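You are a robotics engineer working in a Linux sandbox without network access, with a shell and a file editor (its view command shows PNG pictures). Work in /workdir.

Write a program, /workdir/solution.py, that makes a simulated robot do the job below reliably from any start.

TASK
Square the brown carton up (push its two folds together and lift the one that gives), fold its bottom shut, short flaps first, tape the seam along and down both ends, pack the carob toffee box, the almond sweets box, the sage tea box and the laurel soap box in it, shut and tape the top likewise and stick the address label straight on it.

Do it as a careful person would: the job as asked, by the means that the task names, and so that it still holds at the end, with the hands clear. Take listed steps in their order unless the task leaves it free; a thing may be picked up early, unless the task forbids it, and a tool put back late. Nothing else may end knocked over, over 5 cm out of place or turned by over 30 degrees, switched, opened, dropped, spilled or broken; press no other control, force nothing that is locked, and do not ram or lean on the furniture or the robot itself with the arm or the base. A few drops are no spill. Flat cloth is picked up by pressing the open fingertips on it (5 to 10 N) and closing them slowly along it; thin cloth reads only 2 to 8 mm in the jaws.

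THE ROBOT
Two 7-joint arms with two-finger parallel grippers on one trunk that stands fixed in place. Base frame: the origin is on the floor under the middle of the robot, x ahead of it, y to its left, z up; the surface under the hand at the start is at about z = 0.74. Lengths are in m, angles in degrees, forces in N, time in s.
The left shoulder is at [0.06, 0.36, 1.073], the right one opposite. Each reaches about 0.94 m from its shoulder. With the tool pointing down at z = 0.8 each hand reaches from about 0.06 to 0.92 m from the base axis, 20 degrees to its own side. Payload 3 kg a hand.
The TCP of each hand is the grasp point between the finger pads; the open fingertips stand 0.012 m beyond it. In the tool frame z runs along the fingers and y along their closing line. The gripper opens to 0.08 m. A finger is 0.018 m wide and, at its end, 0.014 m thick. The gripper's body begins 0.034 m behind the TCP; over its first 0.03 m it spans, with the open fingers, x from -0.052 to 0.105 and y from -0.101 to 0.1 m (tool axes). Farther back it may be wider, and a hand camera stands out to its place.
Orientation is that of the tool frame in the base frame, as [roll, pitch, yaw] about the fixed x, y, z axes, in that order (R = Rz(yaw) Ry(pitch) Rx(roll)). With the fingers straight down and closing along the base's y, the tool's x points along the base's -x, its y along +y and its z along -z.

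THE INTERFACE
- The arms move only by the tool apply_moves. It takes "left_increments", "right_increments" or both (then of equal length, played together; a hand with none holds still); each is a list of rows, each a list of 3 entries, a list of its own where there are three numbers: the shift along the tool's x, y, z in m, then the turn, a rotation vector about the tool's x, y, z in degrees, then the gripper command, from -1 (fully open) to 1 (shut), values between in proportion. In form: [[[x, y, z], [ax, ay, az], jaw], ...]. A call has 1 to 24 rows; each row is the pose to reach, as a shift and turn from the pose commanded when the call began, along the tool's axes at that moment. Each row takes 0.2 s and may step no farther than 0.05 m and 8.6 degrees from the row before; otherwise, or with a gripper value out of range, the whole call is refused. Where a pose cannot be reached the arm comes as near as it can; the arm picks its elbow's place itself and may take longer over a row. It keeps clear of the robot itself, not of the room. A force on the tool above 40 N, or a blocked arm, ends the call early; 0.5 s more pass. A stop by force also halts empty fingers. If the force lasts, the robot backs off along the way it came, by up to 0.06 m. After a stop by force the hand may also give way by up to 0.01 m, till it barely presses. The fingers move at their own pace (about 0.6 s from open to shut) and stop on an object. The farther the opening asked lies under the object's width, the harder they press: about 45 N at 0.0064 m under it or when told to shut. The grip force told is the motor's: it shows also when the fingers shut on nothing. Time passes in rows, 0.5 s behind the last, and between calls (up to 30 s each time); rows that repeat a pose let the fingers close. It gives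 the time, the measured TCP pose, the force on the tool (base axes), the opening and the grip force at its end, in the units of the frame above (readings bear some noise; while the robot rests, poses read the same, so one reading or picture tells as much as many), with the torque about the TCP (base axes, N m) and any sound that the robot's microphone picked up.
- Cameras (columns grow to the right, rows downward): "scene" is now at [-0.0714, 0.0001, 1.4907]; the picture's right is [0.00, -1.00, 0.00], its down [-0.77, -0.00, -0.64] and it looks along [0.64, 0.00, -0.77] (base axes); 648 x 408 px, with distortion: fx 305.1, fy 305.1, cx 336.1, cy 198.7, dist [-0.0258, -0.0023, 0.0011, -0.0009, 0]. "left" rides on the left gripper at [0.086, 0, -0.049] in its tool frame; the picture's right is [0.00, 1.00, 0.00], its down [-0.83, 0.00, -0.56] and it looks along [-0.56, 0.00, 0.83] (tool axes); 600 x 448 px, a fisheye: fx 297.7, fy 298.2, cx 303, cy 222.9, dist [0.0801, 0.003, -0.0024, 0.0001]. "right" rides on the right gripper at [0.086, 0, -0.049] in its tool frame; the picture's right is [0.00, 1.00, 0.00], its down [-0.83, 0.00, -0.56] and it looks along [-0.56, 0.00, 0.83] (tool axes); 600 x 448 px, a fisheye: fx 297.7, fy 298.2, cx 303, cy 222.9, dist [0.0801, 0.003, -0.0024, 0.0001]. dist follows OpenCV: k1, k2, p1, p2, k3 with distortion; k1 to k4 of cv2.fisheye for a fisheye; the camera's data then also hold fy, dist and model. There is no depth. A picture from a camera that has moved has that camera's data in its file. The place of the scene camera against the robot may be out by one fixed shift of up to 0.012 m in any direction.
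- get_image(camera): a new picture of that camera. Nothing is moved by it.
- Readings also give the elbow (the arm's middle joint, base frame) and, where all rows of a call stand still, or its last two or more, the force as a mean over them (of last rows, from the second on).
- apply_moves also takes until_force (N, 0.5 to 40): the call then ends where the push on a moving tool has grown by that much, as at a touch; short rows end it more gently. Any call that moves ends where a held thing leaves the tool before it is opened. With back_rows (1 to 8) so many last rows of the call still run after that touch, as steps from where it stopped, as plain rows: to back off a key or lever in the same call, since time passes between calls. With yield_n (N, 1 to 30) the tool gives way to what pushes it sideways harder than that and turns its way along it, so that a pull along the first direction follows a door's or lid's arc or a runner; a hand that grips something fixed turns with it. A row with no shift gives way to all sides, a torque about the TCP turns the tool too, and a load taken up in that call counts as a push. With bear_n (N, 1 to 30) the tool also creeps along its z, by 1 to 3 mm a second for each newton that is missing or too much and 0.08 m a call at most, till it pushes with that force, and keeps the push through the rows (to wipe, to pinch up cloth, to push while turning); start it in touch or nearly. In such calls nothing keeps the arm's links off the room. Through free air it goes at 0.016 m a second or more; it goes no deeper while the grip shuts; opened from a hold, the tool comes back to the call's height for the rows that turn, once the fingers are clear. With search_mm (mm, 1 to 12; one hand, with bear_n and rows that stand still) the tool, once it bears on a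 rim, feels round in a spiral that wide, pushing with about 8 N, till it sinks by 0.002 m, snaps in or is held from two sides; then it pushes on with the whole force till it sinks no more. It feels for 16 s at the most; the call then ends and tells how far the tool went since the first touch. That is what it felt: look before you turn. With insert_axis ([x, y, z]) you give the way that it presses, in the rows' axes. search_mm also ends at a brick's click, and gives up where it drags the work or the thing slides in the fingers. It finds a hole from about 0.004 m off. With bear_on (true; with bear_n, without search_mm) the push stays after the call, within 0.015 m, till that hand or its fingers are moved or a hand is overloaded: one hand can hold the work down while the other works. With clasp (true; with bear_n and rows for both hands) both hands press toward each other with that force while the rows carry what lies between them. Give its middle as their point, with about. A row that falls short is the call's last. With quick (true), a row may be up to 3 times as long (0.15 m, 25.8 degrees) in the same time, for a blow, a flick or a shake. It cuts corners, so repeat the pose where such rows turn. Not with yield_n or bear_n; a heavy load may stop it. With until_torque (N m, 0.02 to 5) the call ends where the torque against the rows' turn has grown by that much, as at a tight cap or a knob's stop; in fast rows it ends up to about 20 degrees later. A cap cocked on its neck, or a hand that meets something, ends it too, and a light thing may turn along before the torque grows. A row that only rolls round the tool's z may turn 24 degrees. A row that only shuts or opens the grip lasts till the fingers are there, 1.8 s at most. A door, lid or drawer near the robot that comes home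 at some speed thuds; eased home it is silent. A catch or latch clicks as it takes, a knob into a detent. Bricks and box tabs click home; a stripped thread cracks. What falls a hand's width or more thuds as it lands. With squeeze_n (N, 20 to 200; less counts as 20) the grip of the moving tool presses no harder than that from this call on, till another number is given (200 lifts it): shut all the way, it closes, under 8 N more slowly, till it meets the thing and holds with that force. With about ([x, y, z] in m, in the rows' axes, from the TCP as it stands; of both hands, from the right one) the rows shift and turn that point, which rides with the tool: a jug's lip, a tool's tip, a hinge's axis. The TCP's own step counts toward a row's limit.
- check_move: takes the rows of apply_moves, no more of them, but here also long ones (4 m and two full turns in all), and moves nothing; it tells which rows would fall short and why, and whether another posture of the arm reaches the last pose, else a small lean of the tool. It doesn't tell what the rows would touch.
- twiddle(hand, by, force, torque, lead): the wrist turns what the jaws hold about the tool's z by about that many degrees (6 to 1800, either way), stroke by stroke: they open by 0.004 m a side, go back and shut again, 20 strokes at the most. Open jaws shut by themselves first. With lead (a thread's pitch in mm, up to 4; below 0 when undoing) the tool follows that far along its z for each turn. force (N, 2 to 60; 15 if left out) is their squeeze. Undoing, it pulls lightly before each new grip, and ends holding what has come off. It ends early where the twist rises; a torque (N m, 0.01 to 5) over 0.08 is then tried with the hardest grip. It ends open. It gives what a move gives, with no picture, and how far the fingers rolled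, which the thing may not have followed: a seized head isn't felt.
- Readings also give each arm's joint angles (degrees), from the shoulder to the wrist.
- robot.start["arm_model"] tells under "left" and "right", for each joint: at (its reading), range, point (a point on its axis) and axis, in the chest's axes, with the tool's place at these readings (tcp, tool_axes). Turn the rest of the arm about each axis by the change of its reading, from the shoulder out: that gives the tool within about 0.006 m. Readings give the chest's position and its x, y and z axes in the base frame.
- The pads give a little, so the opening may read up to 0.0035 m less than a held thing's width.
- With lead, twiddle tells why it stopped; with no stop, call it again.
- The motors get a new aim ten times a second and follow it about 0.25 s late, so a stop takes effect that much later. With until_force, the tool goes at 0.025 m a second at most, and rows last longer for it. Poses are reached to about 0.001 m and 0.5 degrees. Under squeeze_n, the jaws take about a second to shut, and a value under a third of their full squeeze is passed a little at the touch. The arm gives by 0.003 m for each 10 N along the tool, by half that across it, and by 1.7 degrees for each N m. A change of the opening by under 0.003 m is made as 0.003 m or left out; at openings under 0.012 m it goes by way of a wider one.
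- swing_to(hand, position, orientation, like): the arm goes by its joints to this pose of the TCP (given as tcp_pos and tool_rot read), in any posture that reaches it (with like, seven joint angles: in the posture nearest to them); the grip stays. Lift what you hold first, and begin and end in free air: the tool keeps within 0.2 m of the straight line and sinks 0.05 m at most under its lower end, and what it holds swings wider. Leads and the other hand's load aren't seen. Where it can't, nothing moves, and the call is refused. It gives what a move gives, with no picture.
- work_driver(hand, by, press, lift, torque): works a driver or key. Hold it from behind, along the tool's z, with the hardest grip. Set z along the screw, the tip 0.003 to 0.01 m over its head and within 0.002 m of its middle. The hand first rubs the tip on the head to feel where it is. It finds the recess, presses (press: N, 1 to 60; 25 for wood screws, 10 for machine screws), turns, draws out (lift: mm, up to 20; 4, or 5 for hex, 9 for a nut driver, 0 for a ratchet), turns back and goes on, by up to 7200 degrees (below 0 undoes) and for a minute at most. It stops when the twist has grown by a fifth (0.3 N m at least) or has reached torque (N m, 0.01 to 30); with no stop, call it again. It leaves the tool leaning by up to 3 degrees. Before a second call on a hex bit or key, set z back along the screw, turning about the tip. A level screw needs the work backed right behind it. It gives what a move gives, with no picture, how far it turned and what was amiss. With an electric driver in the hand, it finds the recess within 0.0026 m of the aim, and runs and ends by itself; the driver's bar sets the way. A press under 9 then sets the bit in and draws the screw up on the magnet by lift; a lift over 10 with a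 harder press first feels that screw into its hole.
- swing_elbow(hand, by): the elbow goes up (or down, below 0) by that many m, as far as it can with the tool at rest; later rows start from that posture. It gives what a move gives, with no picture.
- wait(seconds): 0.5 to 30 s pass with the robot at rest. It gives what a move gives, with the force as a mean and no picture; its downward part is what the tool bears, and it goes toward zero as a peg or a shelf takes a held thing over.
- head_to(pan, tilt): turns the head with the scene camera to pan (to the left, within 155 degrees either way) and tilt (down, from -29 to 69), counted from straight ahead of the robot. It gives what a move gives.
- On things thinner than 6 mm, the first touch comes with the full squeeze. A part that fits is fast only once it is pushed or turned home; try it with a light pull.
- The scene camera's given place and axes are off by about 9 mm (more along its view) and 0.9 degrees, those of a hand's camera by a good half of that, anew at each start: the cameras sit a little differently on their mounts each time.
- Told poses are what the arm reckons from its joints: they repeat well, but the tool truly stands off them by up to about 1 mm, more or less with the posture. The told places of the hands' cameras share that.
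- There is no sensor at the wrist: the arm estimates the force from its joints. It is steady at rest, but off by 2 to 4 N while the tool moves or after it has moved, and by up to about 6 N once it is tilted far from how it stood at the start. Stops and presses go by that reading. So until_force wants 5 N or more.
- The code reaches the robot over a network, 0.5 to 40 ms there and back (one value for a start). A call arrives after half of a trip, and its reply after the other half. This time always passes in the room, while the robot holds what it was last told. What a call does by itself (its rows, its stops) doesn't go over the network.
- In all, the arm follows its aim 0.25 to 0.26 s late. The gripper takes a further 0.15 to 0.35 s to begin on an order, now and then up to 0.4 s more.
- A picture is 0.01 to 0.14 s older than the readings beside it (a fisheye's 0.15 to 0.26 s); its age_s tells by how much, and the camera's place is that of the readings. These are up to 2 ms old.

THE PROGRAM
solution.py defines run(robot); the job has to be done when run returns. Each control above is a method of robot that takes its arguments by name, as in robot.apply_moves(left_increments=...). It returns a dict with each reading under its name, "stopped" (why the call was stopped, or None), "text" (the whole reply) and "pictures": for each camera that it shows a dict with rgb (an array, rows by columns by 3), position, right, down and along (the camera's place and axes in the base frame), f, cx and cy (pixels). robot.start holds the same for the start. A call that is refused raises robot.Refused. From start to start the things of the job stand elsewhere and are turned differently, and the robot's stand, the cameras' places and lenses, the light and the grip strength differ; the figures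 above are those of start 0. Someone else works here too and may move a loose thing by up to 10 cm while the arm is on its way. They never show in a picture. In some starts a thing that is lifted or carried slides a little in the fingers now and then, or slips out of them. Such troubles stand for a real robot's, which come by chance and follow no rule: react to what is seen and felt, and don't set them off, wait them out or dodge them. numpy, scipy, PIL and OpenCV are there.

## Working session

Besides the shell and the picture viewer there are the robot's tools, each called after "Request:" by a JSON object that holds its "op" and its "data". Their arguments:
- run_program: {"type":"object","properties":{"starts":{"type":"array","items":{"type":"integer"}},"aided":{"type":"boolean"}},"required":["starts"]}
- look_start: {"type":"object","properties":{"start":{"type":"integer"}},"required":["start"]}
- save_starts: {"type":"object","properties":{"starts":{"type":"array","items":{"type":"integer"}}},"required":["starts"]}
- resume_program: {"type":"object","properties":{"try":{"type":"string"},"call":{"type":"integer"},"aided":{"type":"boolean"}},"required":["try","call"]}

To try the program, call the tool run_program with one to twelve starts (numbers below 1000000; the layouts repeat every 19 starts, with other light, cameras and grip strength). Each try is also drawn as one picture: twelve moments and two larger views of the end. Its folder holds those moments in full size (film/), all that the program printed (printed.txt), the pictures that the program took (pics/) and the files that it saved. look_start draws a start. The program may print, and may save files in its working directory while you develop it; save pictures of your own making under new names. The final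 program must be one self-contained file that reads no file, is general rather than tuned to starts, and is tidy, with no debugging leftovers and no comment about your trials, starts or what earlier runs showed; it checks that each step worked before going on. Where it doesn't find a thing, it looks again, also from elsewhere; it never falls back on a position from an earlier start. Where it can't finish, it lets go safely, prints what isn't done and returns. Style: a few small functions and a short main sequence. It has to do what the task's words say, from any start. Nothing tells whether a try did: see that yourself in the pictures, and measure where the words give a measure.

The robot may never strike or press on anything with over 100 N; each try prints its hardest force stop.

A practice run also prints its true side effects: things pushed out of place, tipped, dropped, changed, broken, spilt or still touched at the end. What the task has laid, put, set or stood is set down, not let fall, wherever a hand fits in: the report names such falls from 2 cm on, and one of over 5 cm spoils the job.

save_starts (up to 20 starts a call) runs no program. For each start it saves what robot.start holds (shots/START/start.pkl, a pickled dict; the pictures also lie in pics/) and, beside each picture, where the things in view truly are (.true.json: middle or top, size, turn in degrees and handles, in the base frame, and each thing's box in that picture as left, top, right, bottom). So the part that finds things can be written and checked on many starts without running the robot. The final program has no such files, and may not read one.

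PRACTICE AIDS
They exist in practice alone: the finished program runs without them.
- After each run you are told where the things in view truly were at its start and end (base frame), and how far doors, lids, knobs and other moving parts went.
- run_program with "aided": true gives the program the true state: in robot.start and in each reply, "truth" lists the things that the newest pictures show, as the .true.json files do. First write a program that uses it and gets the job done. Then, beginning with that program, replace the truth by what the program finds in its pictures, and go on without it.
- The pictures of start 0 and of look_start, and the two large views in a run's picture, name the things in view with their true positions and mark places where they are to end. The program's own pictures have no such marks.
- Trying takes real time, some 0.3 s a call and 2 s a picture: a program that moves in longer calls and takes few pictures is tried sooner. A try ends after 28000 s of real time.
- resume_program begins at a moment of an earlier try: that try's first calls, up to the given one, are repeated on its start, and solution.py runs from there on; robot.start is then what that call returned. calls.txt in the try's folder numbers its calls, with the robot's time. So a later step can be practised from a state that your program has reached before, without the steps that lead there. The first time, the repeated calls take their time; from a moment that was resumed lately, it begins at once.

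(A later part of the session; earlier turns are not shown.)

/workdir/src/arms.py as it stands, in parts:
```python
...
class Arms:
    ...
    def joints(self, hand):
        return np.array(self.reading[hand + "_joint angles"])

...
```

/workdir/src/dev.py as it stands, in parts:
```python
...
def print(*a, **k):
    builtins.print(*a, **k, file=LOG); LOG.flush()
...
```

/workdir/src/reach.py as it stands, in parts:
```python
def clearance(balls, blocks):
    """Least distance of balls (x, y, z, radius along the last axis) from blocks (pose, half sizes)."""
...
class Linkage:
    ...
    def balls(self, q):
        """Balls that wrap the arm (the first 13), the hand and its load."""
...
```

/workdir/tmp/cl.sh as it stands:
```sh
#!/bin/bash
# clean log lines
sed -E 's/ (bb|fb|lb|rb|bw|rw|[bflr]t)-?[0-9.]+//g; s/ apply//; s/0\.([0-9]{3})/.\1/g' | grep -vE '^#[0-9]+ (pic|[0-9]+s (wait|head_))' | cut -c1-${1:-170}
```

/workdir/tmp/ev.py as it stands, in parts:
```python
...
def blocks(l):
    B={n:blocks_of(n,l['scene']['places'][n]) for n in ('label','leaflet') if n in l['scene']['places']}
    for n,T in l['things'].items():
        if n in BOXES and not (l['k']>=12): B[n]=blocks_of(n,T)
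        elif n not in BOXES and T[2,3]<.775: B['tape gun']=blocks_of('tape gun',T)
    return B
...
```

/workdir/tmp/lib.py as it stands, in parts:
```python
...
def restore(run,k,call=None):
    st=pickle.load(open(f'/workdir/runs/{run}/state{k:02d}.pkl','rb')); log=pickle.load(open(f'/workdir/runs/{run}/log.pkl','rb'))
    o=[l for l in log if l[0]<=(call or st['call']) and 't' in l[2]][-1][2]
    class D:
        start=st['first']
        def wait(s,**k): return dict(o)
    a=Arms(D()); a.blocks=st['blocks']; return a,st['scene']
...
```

View /workdir/runs/085_start42/film.png

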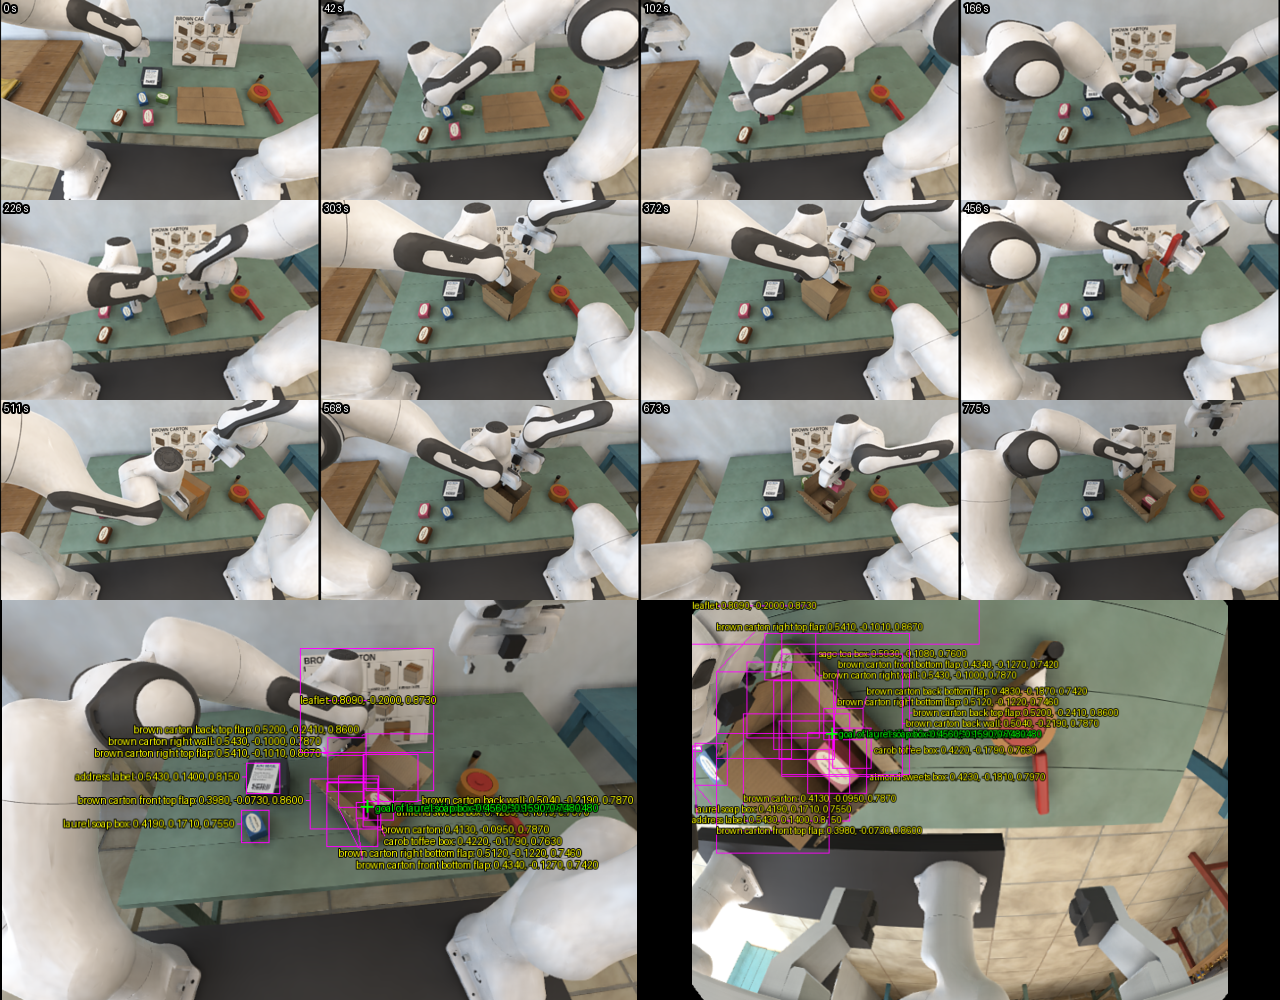

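```bash
cd /workdir && OMP_NUM_THREADS=1 python3 tmp/t8.py 2>&1 | sed 's/array//; s/np.float64//g' | cut -c1-190; cat src/reach.py | head -70
```

```text
060_start10 277 r red tape t+49.5..51.6 path 1.56..1.61 from [ 0.3  -0.33  1.03] to [ 0.3  -0.33  0.98] lands (([ 0.256, -0.214,  0.788]), -4, 49)
064_start3 369 r red tape t+111.4..112.7 path 2.66..2.73 from [ 0.41 -0.57  0.97] to [ 0.41 -0.57  0.9 ] lands (([ 0.435, -0.593,  0.77 ]), 11, 1)
064_start8 59 l carob to t+1.5..3.0 path 0.04..0.13 from [0.36 0.06 0.81] to [0.36 0.06 0.9 ] lands (([0.36 , 0.062, 0.756]), -75, 0)
064_start8 288 r red tape t+1.5..3.9 path 0.04..0.23 from [ 0.49 -0.55  0.81] to [ 0.49 -0.55  1.  ] lands (([ 0.456, -0.583,  0.769]), 57, 180)
067_start10 95 l carob to t+1.6..3.4 path 0.04..0.18 from [0.5  0.07 0.81] to [0.5  0.07 0.95] lands (([0.502, 0.068, 0.756]), -11, 0)
067_start10 121 l carob to t+7.2..9.1 path 0.53..0.68 from [0.46 0.4  0.97] to [0.46 0.4  0.82] lands (([0.461, 0.401, 0.756]), 0, 0)
075_start18 311 r red tape t+65.6..67.8 path 1.39..1.51 from [ 0.57 -0.39  1.21] to [ 0.54 -0.51  1.21] lands (([ 0.349, -0.363,  0.812]), -2, 86)
075_start3 552 r red tape t+24.5..29.2 path 1.09..1.30 from [ 0.51 -0.05  1.11] to [ 0.48 -0.24  1.21] lands (([ 0.609, -0.314,  0.873]), 120, 46)
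075_start9 80 l sage tea t+7.8..9.1 path 0.53..0.60 from [0.56 0.44 0.97] to [0.56 0.44 0.9 ] lands (([0.559, 0.438, 0.76 ]), 179, 0)
076_start17 253 r red tape t+124.6..126.2 path 2.35..2.41 from [ 0.49 -0.66  0.97] to [ 0.5  -0.65  0.91] lands (([ 0.518, -0.66 ,  0.769]), 16, 0)
079_start18 84 r red tape t+109.8..112.5 path 2.40..2.53 from [ 0.53 -0.59  0.97] to [ 0.53 -0.59  0.84] lands (([ 0.556, -0.641,  0.769]), 17, 0)
080_start11 423 r carob to t+3.5..5.2 path 0.20..0.35 from [0.28 0.22 0.97] to [0.33 0.08 0.97] lands (([0.313, 0.124, 0.756]), -171, 0)
080_start11 500 r sage tea t+3.2..8.1 path 0.19..0.64 from [0.52 0.22 0.97] to [ 0.43 -0.23  0.97] lands (([ 0.421, -0.23 ,  0.799]), -142, 0)
080_start11 533 r laurel s t+1.0..2.7 path 0.00..0.12 from [0.41 0.17 0.88] to [0.41 0.17 1.  ] lands (([0.413, 0.178, 0.755]), -92, 0)
080_start11 605 r red tape t+1.5..3.1 path 0.04..0.10 from [ 0.42 -0.54  0.81] to [ 0.42 -0.54  0.87] lands (([ 0.464, -0.555,  0.769]), 4, 0)
080_start17 325 r red tape t+94.5..98.4 path 1.83..2.01 from [ 0.31 -0.39  1.18] to [ 0.39 -0.51  1.08] lands (([ 0.33 , -0.256,  0.783]), -13, 169)
080_start18 77 l sage tea t+1.5..2.8 path 0.04..0.14 from [ 0.57 -0.04  0.82] to [ 0.57 -0.04  0.92] lands (([ 0.567, -0.043,  0.76 ]), -150, 0)
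080_start3 80 l carob to t+3.4..6.8 path 0.20..0.62 from [ 0.28 -0.03  0.97] to [0.48 0.34 0.97] lands (([0.492, 0.359, 0.756]), -2, 0)
080_start6 466 r laurel s t+1.5..3.5 path 0.04..0.20 from [0.6  0.1  0.81] to [0.6  0.1  0.97] lands (([0.598, 0.079, 0.755]), -8, 0)
080_start9 59 l carob to t+1.5..3.0 path 0.04..0.15 from [0.37 0.1  0.81] to [0.37 0.1  0.92] lands (([0.375, 0.104, 0.756]), 130, 0)
081_start19 451 l laurel s t+3.4..5.7 path 0.20..0.39 from [0.5  0.21 0.97] to [0.5  0.01 0.97] lands (([0.489, 0.048, 0.755]), 152, 0)
081_start19 476 r laurel s t+1.5..3.4 path 0.04..0.20 from [0.52 0.06 0.81] to [0.52 0.06 0.97] lands (([0.514, 0.061, 0.755]), 150, 0)
081_start19 498 l laurel s t+0.0..1.6 path 0.00..0.04 from [0.51 0.06 0.77] to [0.52 0.06 0.81] lands (([0.515, 0.062, 0.755]), 152, 0)
081_start24 607 r red tape t+4.2..5.6 path 0.20..0.20 from [ 0.45 -0.55  0.97] to [ 0.45 -0.55  0.97] lands (([ 0.484, -0.62 ,  0.769]), 71, 0)
081_start26 79 l laurel s t+1.5..2.8 path 0.04..0.13 from [0.47 0.   0.81] to [0.47 0.   0.9 ] lands (([0.468, 0.002, 0.755]), -48, 0)
081_start3 438 l carob to t+3.4..4.9 path 0.20..0.27 from [0.48 0.34 0.97] to [0.47 0.26 0.97] lands (([0.478, 0.301, 0.756]), -9, 0)
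081_start36 270 r red tape t+0.0..1.7 path 0.00..0.04 from [ 0.5  -0.65  0.77] to [ 0.5  -0.65  0.81] lands (([ 0.523, -0.639,  0.769]), 18, 0)
085_start38 403 l almond s t+1.5..3.3 path 0.04..0.17 from [0.4  0.17 0.82] to [0.4  0.17 0.94] lands (([0.397, 0.171, 0.758]), 112, 0)
085_start38 447 l sage tea t+3.9..5.4 path 0.19..0.31 from [0.62 0.22 0.97] to [0.59 0.1  0.97] lands (([0.609, 0.136, 0.76 ]), 6, 0)
085_start42 449 r sage tea t+3.2..5.0 path 0.19..0.23 from [ 0.62 -0.06  0.97] to [ 0.58 -0.08  0.97] lands (([ 0.591, -0.075,  0.76 ]), 151, 0)
085_start46 405 l carob to t+1.5..3.6 path 0.04..0.20 from [0.56 0.26 0.81] to [0.56 0.26 0.97] lands (([0.563, 0.262, 0.756]), 0, 0)
085_start47 434 l carob to t+0.0..1.6 path 0.00..0.04 from [0.46 0.38 0.77] to [0.46 0.38 0.81] lands (([0.459, 0.38 , 0.756]), -179, 0)
085_start47 458 l carob to t+3.5..6.7 path 0.20..0.46 from [0.46 0.38 0.97] to [0.45 0.18 1.14] lands (([0.441, 0.191, 0.756]), 133, 0)
085_start47 480 l carob to t+0.0..1.2 path 0.00..0.03 from [0.44 0.19 0.77] to [0.44 0.19 0.81] lands (([0.44 , 0.191, 0.756]), 133, 0)
085_start48 585 r red tape t+102.9..106.2 path 1.93..2.09 from [ 0.45 -0.53  0.97] to [ 0.45 -0.53  0.81] lands (([ 0.495, -0.538,  0.769]), 4, 0)


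def clearance(balls, blocks):
    """Least distance of balls (x, y, z, radius along the last axis) from blocks (pose, half sizes)."""
    least = np.full(balls.shape[:-2], 1.0)
    for place, half in blocks:
        over = np.abs((balls[..., :3] - place[:3, 3]) @ place[:3, :3]) - half
        distance = np.sqrt(np.maximum(over, 0) ** 2 @ np.ones(3)) + np.minimum(reduce(np.maximum, np.moveaxis(over, -1, 0)), 0)
        least = np.minimum(least, (distance - balls[..., 3]).min(-1))
    return least


def apart(one, other):
    """Least distance between two sets of balls."""
    one, other = one.astype(np.float32), np.swapaxes(other, -1, -2).astype(np.float32)
    distance = np.sqrt(sum((one[..., :, k:k + 1] - other[..., k:k + 1, :]) ** 2 for k in range(3)))
    return (distance - one[..., :, 3:] - other[..., 3:, :]).min((-1, -2))


HAND_BALLS = np.array([[0, y, -0.058, 0.03] for y in (-0.072, -0.025, 0.025, 0.072)]
                      + [[0, -0.072, -0.085, 0.03], [0, 0.072, -0.085, 0.03], [0, -0.07, -0.13, 0.028],
                         [-0.032, 0, -0.061, 0.025], [0.094, 0, -0.064, 0.023], [0, -0.03, -0.008, 0.02], [0, 0.03, -0.008, 0.02]])
WRIST_BALLS = np.array([[0, 0, -0.24, 0.052], [0, 0, -0.185, 0.05], [0, 0, -0.13, 0.047]])
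ROOM = [(pose([0.6, 0, TABLE - 0.1]), np.array([0.4, 1.0, 0.1])), (pose([-0.15, 0, 1.0]), np.array([0.1, 0.15, 0.6]))]


def carried(balls, p, R):
    """Balls given in the tool's frame, for many tool poses."""
    centres = p[:, None] + balls[:, :3] @ R.transpose(0, 2, 1)
    return np.concatenate([centres, np.broadcast_to(balls[:, 3:], (len(p), len(balls), 1))], -1)


class Linkage:
    """Kinematics of one arm, for many postures at once."""

    def __init__(self, start, hand):
        model = start["arm_model"][hand]
        chest = pose(start["chest position"], np.array(start["chest axes"]).T)
        self.zero = np.array(model["at"], float)
        self.limits = np.array(model["range"], float).T
        self.axes = np.array([unit(chest[:3, :3] @ a) for a in model["axis"]])
        self.points = np.array(model["point"]) @ chest[:3, :3].T + chest[:3, 3]
        self.tool = chest @ pose(model["tcp"], Rotation.from_matrix(np.array(model["tool_axes"]).T).as_matrix())
        self.cross = np.array([np.cross(np.eye(3), a) for a in self.axes])
        self.side = SIDE[hand]
        self.column = (pose(self.points[1] - 0.19 * Z), np.array([0.07, 0.07, 0.15]))
        self.load = HAND_BALLS

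    def forward(self, q):
        """Tool position, tool rotation, and each joint's axis and point."""
        angle = np.radians(q - self.zero)[..., None, None]
        spins = np.eye(3) + np.sin(angle) * self.cross + (1 - np.cos(angle)) * (self.cross @ self.cross)
        R, t, axes, points = np.tile(np.eye(3), (len(q), 1, 1)), np.zeros((len(q), 3)), [], []
        for i in range(7):
            axes.append(R @ self.axes[i])
            points.append(R @ self.points[i] + t)
            R = R @ spins[:, i]
            t = points[-1] - R @ self.points[i]
        return R @ self.tool[:3, 3] + t, R @ self.tool[:3, :3], np.stack(axes, 1), np.stack(points, 1)

    def toward(self, q, T, rounds):
        """Least joint motion toward a tool pose, as the arm makes it; also what is left of the way."""
        for _ in range(rounds):
            p, R, axes, points = self.forward(q)
            miss = np.hstack([T[:3, 3] - p, Rotation.from_matrix(T[:3, :3] @ R.transpose(0, 2, 1)).as_rotvec()])
            J = np.concatenate([np.cross(axes, p[:, None] - points), axes], 2)
            step = J @ np.linalg.solve(J.transpose(0, 2, 1) @ J + 1e-4 * np.eye(6), miss[..., None])
            step = np.degrees(step[..., 0])
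            q = np.clip(q + step * np.minimum(1, 15 / (np.abs(step).max(1, keepdims=True) + 1e-9)), *self.limits)
        return q, np.linalg.norm(miss * [1, 1, 1, 0.2, 0.2, 0.2], axis=1)
```

```bash
cd /workdir && cat > tmp/tr.sh <<'EOF'
# tr.sh run pattern before after
grep -B$3 -A$4 "$2" runs/$1/log.txt | grep -v "^a move\|^the " | sh tmp/cl.sh ${5:-150}
EOF
for s in 38 39 41 47; do echo "== $s"; grep -n "^STEP\|passed its limit at.*readings" runs/085_start$s/log.txt | grep -B1 "^[0-9]*:#" | grep STEP;  sh tmp/tr.sh 085_start$s "^#.*passed its limit" 9 3; done; cat > tmp/f1.py <<'EOF'
import pickle,sys,numpy as np
log=pickle.load(open(f'runs/{sys.argv[1]}/log.pkl','rb')); last=None
for n,name,o in log:
    for t in o.get('truth',[]):
        if sys.argv[2] in t['name']:
            v=np.r_[np.array(t['centre'])*1000,t['yaw'],t.get('tilt',0)]
            if last is None or np.abs(v-last).max()>2: print(n,name,t['name'],v.round(),'last seen',seen if last is not None else None); last=v
            seen=n
EOF
python3 tmp/f1.py 085_start42 feeder
```

```text
== 38
509:STEP 11 pack call 370 t 566.7
  FAILED a move was stopped (stopped in row 6 (left hand): the held thing left the tool; the commanded pose is now the measured one) pack:1760 insist:
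#404 629s L[.397 .173 1.025] F[0.1 0.2 -0.1] w0 lw87.6
#405 631s R[.520 -.401 1.137] F[2.1 -1.2 -0.7] w30 lw87.6
#407 633s L[.398 .173 .970] F[0.3 0.4 1.0] w0 lw87.6
  ready 0 / 2 3.50 l0r0 0s
#409 636s L[.398 .172 .816] F[0.2 0.4 -0.7] w0
#410 639s L[.398 .172 .788] F[0.4 0.8 2.5] w0 stopped in row 10 (left hand): the force on the tool passed its limit at 40 N (the readings are from aft
#411 640s L[.398 .173 .787] F[0.7 -1.0 1.2] w78
#412 642s L[.398 .173 .837] F[-0.6 1.4 0.4] w78 lw87.6
#413 643s L[.398 .172 .899] F[0.9 0.4 -1.0] w78 lw87.6
== 39
234:STEP 3 square_up call 167 t 268.8
  ready 0 / 1 3.35 r2l0 1s
  look lying (.481,-.235,-85) [4] sh0.81 err[2 1] yaw0.5 tilt0  0s
#176 282s L[.470 -.108 .875] F[1.5 -1.2 -0.8] w40 R[.502 -.509 .875] F[-0.4 0.3 -1.3] w40 lw2.0
#177 284s L[.470 -.109 .794] F[-0.5 -0.6 0.1] w40 R[.502 -.509 .795] F[0.2 0.3 0.2] w40 lw2.0
#178 286s L[.469 -.108 .755] F[0.9 -0.4 0.5] w40 R[.502 -.509 .756] F[0.0 0.2 -0.2] w40 lw2.0
#179 291s L[.471 -.121 .754] F[0.9 4.2 -1.6] w40 R[.498 -.464 .835] F[-1.4 -3.3 -1.0] w40 lw35.0
#180 295s L[.471 -.119 .757] F[1.3 2.1 -1.1] w40 R[.492 -.381 .896] F[-1.5 -0.2 0.4] w40 lw76.0 stopped in row 21 (left hand): the force on the tool p
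  FAILED a move was stopped (stopped in row 21 (left hand): the force on the tool passed its limit at 40 N (the readings are from after the stop); the
#181 298s L[.470 -.108 .864] F[0.2 -2.1 -2.0] w40 lw23.7
== 41
84:STEP 2 lay_out call 51 t 74.7
  ready 0 / 1 3.60 l0r0 0s
  note almond (.290,.153,104) err[-0 1] -0.3
#58 114s R[.289 .154 .867] F[0.6 1.5 1.7] w78 lw2.0
#59 115s R[.288 .154 .827] F[1.2 0.7 1.8] w78 lw2.0
#60 117s R[.290 .154 .788] F[1.4 1.6 0.8] w78 lw2.0 stopped in row 11 (right hand): the force on the tool changed by as much as was asked; the command
  FAILED a move was stopped (stopped in row 11 (right hand): the force on the tool changed by as much as was asked; the commanded pose now lies on the
#61 118s L[.479 .460 1.161] F[-1.0 -1.2 3.5] w80 lw2.0 stopped in row 1 (right hand): the force on the tool passed its limit at 40 N (the readings are
#62 121s R[.290 .153 .898] F[1.9 0.8 0.7] w78 lw2.0
#64 127s R[.520 -.400 1.137] F[0.4 0.4 1.3] w78
== 47
580:STEP 11 pack call 424 t 643.7
  FAILED a move was stopped (stopped in row 5 (left hand): the held thing left the tool; the commanded pose is now the measured one) pack:1760 insist:
#481 737s L[.440 .192 .886] F[-1.1 0.3 -1.0] w0
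#482 738s R[.520 -.400 1.137] F[1.2 0.2 -2.0] w30
#484 740s L[.440 .192 .970] F[0.3 -0.6 0.1] w0
  ready 1 / 2 3.35 l0r0 0s
#486 743s L[.439 .192 .811] F[-0.1 -0.5 1.1] w0
#487 745s L[.439 .192 .784] F[-0.4 0.0 0.0] w0 stopped in row 9 (left hand): the force on the tool passed its limit at 40 N (the readings are from aft
#488 747s L[.439 .192 .785] F[-0.6 0.0 -0.6] w78
#489 748s L[.439 .192 .834] F[0.1 -0.1 -0.3] w78
#490 750s L[.439 .191 .900] F[-2.1 -0.7 0.3] w78
1 wait label feeder [561. 130. 777. -90.   0.] last seen None
337 get_image label feeder [561. 133. 777. -92.   0.] last seen 140
```

```bash
cd /workdir && python3 tmp/f1.py 085_start42 "address label"; grep "^STEP" runs/085_start42/log.txt | tr '\n' ' '; echo; python3 tmp/f1.py 085_start41 almond | head -4; sed -n '/^#6[0-2] /p' runs/085_start41/log.txt | cut -c1-400; grep -n "bench" runs/085_start42/log.txt;  sh tmp/tr.sh 085_start49 "FAILED" 7 1 170
```

```text
1 wait address label [535. 130. 815. -90.   0.] last seen None
156 apply_moves address label [543. 140. 815. -99.   0.] last seen 155
STEP 0 look_around call 1 t 1.0 STEP 1 choose_places call 48 t 64.7 STEP 2 lay_out call 51 t 74.0 STEP 3 square_up call 104 t 168.3 STEP 4 splay call 177 t 288.9 STEP 5 fold_short_flaps call 189 t 302.5 STEP 6 fold_long_flaps call 216 t 331.0 STEP 7 tape call 238 t 371.8 STEP 8 return_gun call 310 t 480.8 STEP 9 turn_over call 319 t 499.9 STEP 10 splay call 360 t 562.7 STEP 11 pack call 372 t 575.1 
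1 wait almond sweets box [290. 152. 758. -76.   0.] last seen None
59 apply_moves almond sweets box [324. 197. 758. -75.   0.] last seen 58
60 apply_moves almond sweets box [337. 214. 758. -75.   0.] last seen 59
76 apply_moves almond sweets box [335. 213. 798. -75.   0.] last seen 75
#60 117s apply R[0.290 0.154 0.788] F[1.4 1.6 0.8] w78 fb0.0 ft0.0 lb0.0 lt0.0 lw2.0 stopped in row 11 (right hand): the force on the tool changed by as much as was asked; the commanded pose now lies on the row's li
#61 118s apply L[0.479 0.460 1.161] F[-1.0 -1.2 3.5] w80 fb0.0 ft0.0 lb0.0 lt0.0 lw2.0 stopped in row 1 (right hand): the force on the tool passed its limit at 40 N (the readings are from after the stop); the commande
#62 121s apply R[0.290 0.153 0.898] F[1.9 0.8 0.7] w78 fb0.0 ft0.0 lb0.0 lt0.0 lw2.0
83:  bench (0.460,-0.160,-143) lean 56 of 56 10s
#65 116s L[.521 .221 .781] F[-0.9 -1.5 2.7] w46
#66 117s L[.521 .221 .780] F[0.0 0.7 0.7] w78
#67 119s L[.521 .221 .830] F[-1.7 -0.8 -0.5] w78
#68 120s L[.520 .221 .901] F[-1.2 -0.9 -0.3] w78
  note sage t (.523,.222,-180) err[-0 1] 0.1
  FAILED there is no room for the almond sweets box lay_out:1550 work:1514 clear_boxes:1509 insist:1442 park_box:1498 ['-1.36 l0r0', '-2.15 r2l0', '-2.26 r2l0', '-1.46 r2
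there is no room for the almond sweets box
--
  ready 0 / 2 3.30 l0r0 1s
  note almond (.401,.299,-180) err[1 -1] 0.4
#452 720s R[.401 .299 .867] F[2.5 1.0 -0.4] w78
#453 721s R[.402 .299 .827] F[1.1 1.3 -0.6] w78
#454 724s R[.402 .299 .776] F[1.7 0.5 -0.4] w78
#455 728s R[.402 .299 .776] F[1.7 0.5 -0.4] w0
  FAILED the almond sweets box is not in the hand insist:1442 pack:1760 insist:1442 pack_box:1752 take_box:1487 ['3.31 l0r0'] [0.94, 0.98, 0.59, 1.0]
--
#635 1019s R[.287 -.323 .916] F[-4.9 -4.3 -2.2] w23
  push 10.7 [106 -0 -37] C [470 -182 833]
#636 1020s R[.289 -.322 .917] F[-3.3 -5.5 -3.0] w23
  push 12.0 [104 0 -37] C [470 -182 833]
#637 1024s R[.318 -.300 .936] F[-4.3 -4.7 -3.5] w23 heard: snap
#638 1027s R[.335 -.288 1.102] F[2.9 -0.5 -5.7] w23
#639 1029s L[.525 -.145 .967] F[-0.7 1.6 -1.0] w70 lw87.5
  FAILED the tape does not go down the end run:1910 insist:1442 tape:1725 lay:1695 ['3.57 l0r0'] [0.94, 0.87, 0.53, 0.81]
```

```bash
cd /workdir && sed -n '/^#15[0-9] /p;/choose_opening/p' runs/085_start42/log.txt | sh tmp/cl.sh 150; sed -n '/^#60[0-9] /,/^#637/p' runs/085_start49/log.txt | sh tmp/cl.sh 110 | tail -52; sed -n '70,140p' src/reach.py
```

```text
  choose_opening (.400,-.130,-78) 4s
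#150 252s L[.375 -.011 .815] F[0.7 0.0 0.9] w43 R[.433 -.290 .815] F[-1.0 -0.3 -2.3] w43 lw73.0
#151 254s L[.381 -.034 .815] F[-2.1 9.8 -0.1] w43 R[.429 -.266 .815] F[0.0 -8.6 -2.6] w43 lw89.5
#152 255s L[.381 -.034 .815] F[-2.4 10.4 -0.4] w43 R[.429 -.265 .815] F[0.2 -11.1 -2.4] w43 lw89.9
#153 260s L[.383 -.012 .890] F[-6.6 11.4 1.1] w43 R[.430 -.243 .889] F[0.5 -10.9 -4.8] w43 lw88.8
#154 261s L[.383 -.012 .880] F[-5.3 11.6 0.3] w43 R[.430 -.243 .879] F[-0.1 -10.3 -7.2] w43 lw89.0
#155 262s L[.380 -.015 .867] F[-12.8 9.3 7.8] w43 R[.431 -.245 .864] F[0.5 -14.3 -6.3] w43 lw87.7
#156 263s L[.377 .005 .868] F[-4.1 -3.3 1.1] w43 R[.433 -.262 .868] F[-2.9 1.9 -4.7] w43 lw85.4
#157 265s L[.371 .041 1.037] F[-1.8 0.2 -1.1] w43 R[.438 -.296 1.037] F[-1.4 1.4 -3.8] w43 lw85.4
#608 978s R[.582 -.103 1.004] F[5.1 2.0 -2.4] w22 lw87.5
  push 4.7 [-110 0 4] C [465 -186 833]
#609 979s R[.581 -.104 1.008] F[5.3 1.1 -1.6] w22 lw87.5 heard: rip
  push 3.0 [-110 0 8] C [465 -186 833]
#610 980s R[.567 -.116 1.020] F[2.2 1.8 -4.3] w22 lw87.5
  push -0.2 [-92 0 21] C [465 -186 833]
  push 0.0 [-92 0 21] C [465 -186 833]
#611 981s R[.566 -.115 1.019] F[0.7 -0.4 -4.3] w22 lw87.5
  push -0.4 [-92 0 19] C [465 -186 833]
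#612 982s R[.566 -.115 1.017] F[2.9 -0.3 -4.1] w22 lw87.5
  push 0.0 [-92 0 18] C [465 -186 833]
#613 983s R[.567 -.115 1.016] F[1.7 0.5 -4.2] w22 lw87.5
  push -0.1 [-92 0 16] C [465 -186 833]
#614 983s R[.567 -.115 1.016] F[2.4 0.7 1.1] w22 lw87.5
  push 4.9 [-92 0 15] C [465 -186 833]
#615 984s R[.567 -.115 1.015] F[3.0 0.9 5.2] w22 lw87.5
  push 8.8 [-92 0 13] C [465 -186 833]
#616 985s R[.549 -.127 1.015] F[4.0 2.9 6.4] w22 lw87.5 heard: rip
#617 989s L[.291 -.069 .896] F[-1.2 -0.5 -0.6] w70 lw87.5
#618 994s R[.401 -.238 1.019] F[2.0 3.4 11.8] w22 lw87.5 heard: rip, rip, rip
#619 998s L[.485 -.113 .896] F[-1.6 1.1 -0.6] w70 lw87.5
#620 1000s L[.514 -.153 .857] F[-0.1 -0.2 0.3] w70
#621 1001s L[.514 -.153 .849] F[-4.6 3.8 15.5] w70
#622 1006s R[.294 -.318 .984] F[2.1 1.5 -4.7] w22 heard: rip
#623 1009s R[.271 -.335 .942] F[1.9 -1.7 -4.1] w22
#624 1010s R[.273 -.334 .942] F[0.8 -2.5 -3.4] w22
  push 0.0 [121 0 -12] C [465 -186 833]
#625 1010s R[.275 -.333 .941] F[2.2 -1.0 -5.1] w22
  push -0.5 [119 0 -12] C [465 -186 833]
#626 1011s R[.276 -.332 .942] F[2.3 -1.5 -4.4] w22
  push -0.4 [117 0 -12] C [465 -186 833]
#627 1012s R[.277 -.331 .942] F[3.0 -1.1 -4.7] w22
  push -0.5 [115 0 -12] C [465 -186 833]
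#628 1013s R[.279 -.329 .942] F[1.7 0.1 -5.7] w22
  push -0.2 [113 0 -12] C [465 -186 833]
#629 1013s R[.280 -.329 .942] F[-0.2 -2.4 -4.7] w22
  push 2.8 [111 0 -12] C [465 -186 833]
#630 1014s R[.280 -.328 .942] F[-3.3 -4.5 -3.4] w22
  push 5.0 [109 0 -12] C [465 -186 833]
#631 1015s R[.282 -.327 .942] F[-3.2 -2.2 -4.8] w22
  push 5.5 [107 0 -12] C [465 -186 833]
#632 1016s R[.283 -.326 .942] F[-3.0 -4.8 -3.0] w22
  push 6.2 [105 0 -12] C [465 -186 833]
#633 1016s R[.285 -.325 .942] F[-5.1 -6.6 -3.6] w22
  push 8.7 [103 0 -12] C [465 -186 833]
#634 1019s R[.286 -.323 .917] F[-3.0 -3.0 -3.6] w23
  push 9.6 [108 0 -37] C [470 -182 833]
#635 1019s R[.287 -.323 .916] F[-4.9 -4.3 -2.2] w23
  push 10.7 [106 -0 -37] C [470 -182 833]
#636 1020s R[.289 -.322 .917] F[-3.3 -5.5 -3.0] w23
  push 12.0 [104 0 -37] C [470 -182 833]
#637 1024s R[.318 -.300 .936] F[-4.3 -4.7 -3.5] w23 heard: snap
        return q, np.linalg.norm(miss * [1, 1, 1, 0.2, 0.2, 0.2], axis=1)

    def balls(self, q):
        """Balls that wrap the arm (the first 13), the hand and its load."""
        p, R, axes, points = self.forward(q.reshape(-1, 7))
        shoulder, elbow, wrist = points[:, 1], points[:, 3], points[:, 4]
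        bulge = 0.065 * self.side * axes[:, 5]
        parts = [(shoulder + s * axes[:, 1], 0.07) for s in (-0.07, 0.07)] + [(shoulder + s * (elbow - shoulder), 0.08) for s in (0.33, 0.67, 1)]
        parts += [(elbow + s * (wrist - elbow), 0.065) for s in (0.25, 0.5, 1)]
        parts += [(elbow + s * (wrist - elbow) + bulge, 0.07) for s in (0.75, 1)]
        arm = np.stack([np.column_stack([c, np.full(len(p), r)]) for c, r in parts], 1)
        return np.concatenate([arm, carried(np.vstack([WRIST_BALLS, self.load]), p, R)], 1).reshape(*q.shape[:-1], -1, 4)

    def clear(self, q, blocks):
        """Mark for the room left around postures: above 0 is safe, 1 is ample."""
        balls = self.balls(q)
        arm, hand = balls[..., :13, :], balls[..., 13:, :]
        return np.min([clearance(arm, ROOM + blocks) / 0.04, clearance(hand, blocks + [self.column]) / 0.02, apart(arm[..., :5, :], hand) / 0.03], 0)

    def follow(self, q, path, blocks):
        """Postures at a path's poses from each first posture, and a mark for each."""
        track, mark = [q], np.ones(len(q))
        for A, B in zip(path, path[1:]):
            distance, angle = gap(A, B)
            count = int(np.ceil(max(distance / 0.03, angle / 6) - 1e-3))
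            for i in range(count):
                before, T = q, blend(A, B, (i + 1) / count)
                q, miss = self.toward(q, T, 3)
                late = (miss > 0.0005) & (mark > 0)
                if late.any():
                    q[late], miss[late] = self.toward(q[late], T, 4)
                room = np.minimum(q - self.limits[0], self.limits[1] - q).min(1)
                mark = np.min([mark, (room - 1) / 15, 1 - miss / 0.002, self.clear(q, blocks), 2 - np.abs(q - before).max(1) / 18], 0)
            track.append(q)
        return np.stack(track, 1), mark

    def postures(self, T, count=150):
        """Postures of all kinds that put the tool at a pose."""
        low, high = [-100, -50, -100, 60, -160, 0, -205], [100, 70, 100, 165, 160, 130, 115]
        q, miss = self.toward(np.random.default_rng(0).uniform(low, high, (count, 7)), T, 30)
        q = q[(miss <= max(0.001, miss.min())) & ((np.abs(q[:, 2]) < 120) | (miss == miss.min()))]
        return q[np.unique(np.round(q / [20, 999, 20, 999, 60, 999, 90]), axis=0, return_index=True)[1]]

    def raised(self, T):
        """The pose above another from which a swing cannot bring the hand or its load down on anything."""
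        wide = (np.linalg.norm(self.load[:, :2], axis=1) + self.load[:, 3]).max()
        out = (T[:3, 3] - 0.2 * T[:3, 2] - self.points[1]) * (X + Y)
        return shifted(T, max(0.0, 1.02 + wide - T[2, 3]) * Z + np.clip(np.linalg.norm(out), 0.33, 0.67) * unit(out) - out)

    def options(self, now, here, path, blocks, passed, anew):
        """Ways to the start of a path (straight, overhead, then swings) and tracks along it, with marks and costs."""
        first = path[0]
        up, over = self.raised(here), self.raised(first)
        ways, marks = self.follow(now[None], [here] + leg(here, first, 14), blocks)
        costs = np.zeros(1)
        if anew:
            rise, risen = self.follow(now[None], [here] + leg(here, up, 3), blocks)
            high, mark = self.follow(rise[:, -1], [up] + leg(up, over, 8) + leg(over, first, 3), blocks)
            q = self.postures(first)
            down, lowered = self.follow(q, [first] + leg(first, over, 3), blocks)
            across = rise[0, -1] + np.linspace(0, 1, 9)[1:-1, None] * (down[:, -1:] - rise[0, -1])
            swung = np.concatenate([np.repeat(rise, len(q), 0), across, down[:, ::-1]], 1)
            ways, marks = np.vstack([ways, np.hstack([rise, high[:, 1:]]), swung]), np.r_[marks, np.minimum(np.r_[mark, lowered], risen)]
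            costs = np.r_[0, 0.03, 0.12 + 0.0003 * np.abs(q - now).sum(1)]
        tracks, followed = self.follow(ways[:, -1], path, blocks)
        marks = np.min([marks, followed, self.clear(ways[:, 1:], blocks + passed).min(1)], 0)
        elbows = self.forward(tracks.reshape(-1, 7))[3][:, 3, 2].reshape(len(tracks), -1)
        return ways, tracks, marks, costs + 0.001 * np.abs(tracks[:, 0, 2]) + 3 * np.maximum(0, 1.22 - elbows.min(1))
```

```bash
cd /workdir && cat > tmp/v4.py <<'EOF'
exec(open('tmp/lib.py').read())
for call in (153,154,155,156):
    a,sc=restore('085_start42',3,call); L=a.links['left']; q=a.joints('left'); b=L.balls(q)
    d=[float(clearance(b[k:k+1],a.blocks['label'])) for k in range(len(b))]
    k=int(np.argmin(d)); print(call,q.round(),k,round(d[k],4),b[k].round(3),np.round(np.array(d[5:16])*1000))
print(a.blocks['label'][0][0][:3,3])
EOF
python3 tmp/v4.py; sed -n '/^#14[2-9] /,/^#150/p' runs/085_start42/log.txt | sh tmp/cl.sh 150 | tail -8; ls runs/085_start42/film
```

```text
153 [ 27.  30.  -2. 124.  72.  91. -71.] 18 0.0198 [0.452 0.052 0.83  0.03 ] [381. 288. 116. 215. 138.  55.  49.  45. 149. 107.  69.]
154 [ 27.  31.  -1. 123.  72.  90. -72.] 18 0.0173 [0.452 0.053 0.82  0.03 ] [373. 279. 107. 206. 128.  45.  39.  35. 140. 100.  63.]
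155 [ 27.  33.  -1. 123.  72.  89. -73.] 18 0.0212 [0.45  0.05  0.808 0.03 ] [365. 271.  97. 196. 117.  34.  28.  25. 133.  94.  61.]
156 [ 26.  32.  -2. 124.  69.  91. -74.] 18 0.009 [0.448 0.069 0.809 0.03 ] [366. 272.  96. 195. 115.  33.  27.  24. 127.  86.  50.]
[0.5609 0.1315 0.7775]
#142 243s swing L[.370 .018 1.137] F[-1.2 0.4 -1.0] w43 lw73.0
#143 244s L[.370 .020 .985] F[-0.4 -0.9 0.7] w43 lw73.0
  enter left True dq [ 1  0 -1  0  0 -1  0] [ 33 -32  12 150  38  33 -62]
#144 247s R[.439 -.322 .985] F[-1.2 -0.2 -1.6] w43 lw73.0
  ready 1 / 3 3.20 l2r0 2s
  look lying (.401,-.129,-79) [73] sh0.93 err[2 1] yaw-0.3 tilt0 lw73 0s
#149 250s L[.372 .009 .845] F[-0.7 -1.9 0.9] w43 R[.436 -.309 .844] F[-2.6 0.3 -2.0] w43 lw73.0
#150 252s L[.375 -.011 .815] F[0.7 0.0 0.9] w43 R[.433 -.290 .815] F[-1.0 -0.3 -2.3] w43 lw73.0
00_0s.png
01_42s.png
02_102s.png
03_166s.png
04_226s.png
05_303s.png
06_372s.png
07_456s.png
08_511s.png
09_568s.png
10_673s.png
11_775s.png
```

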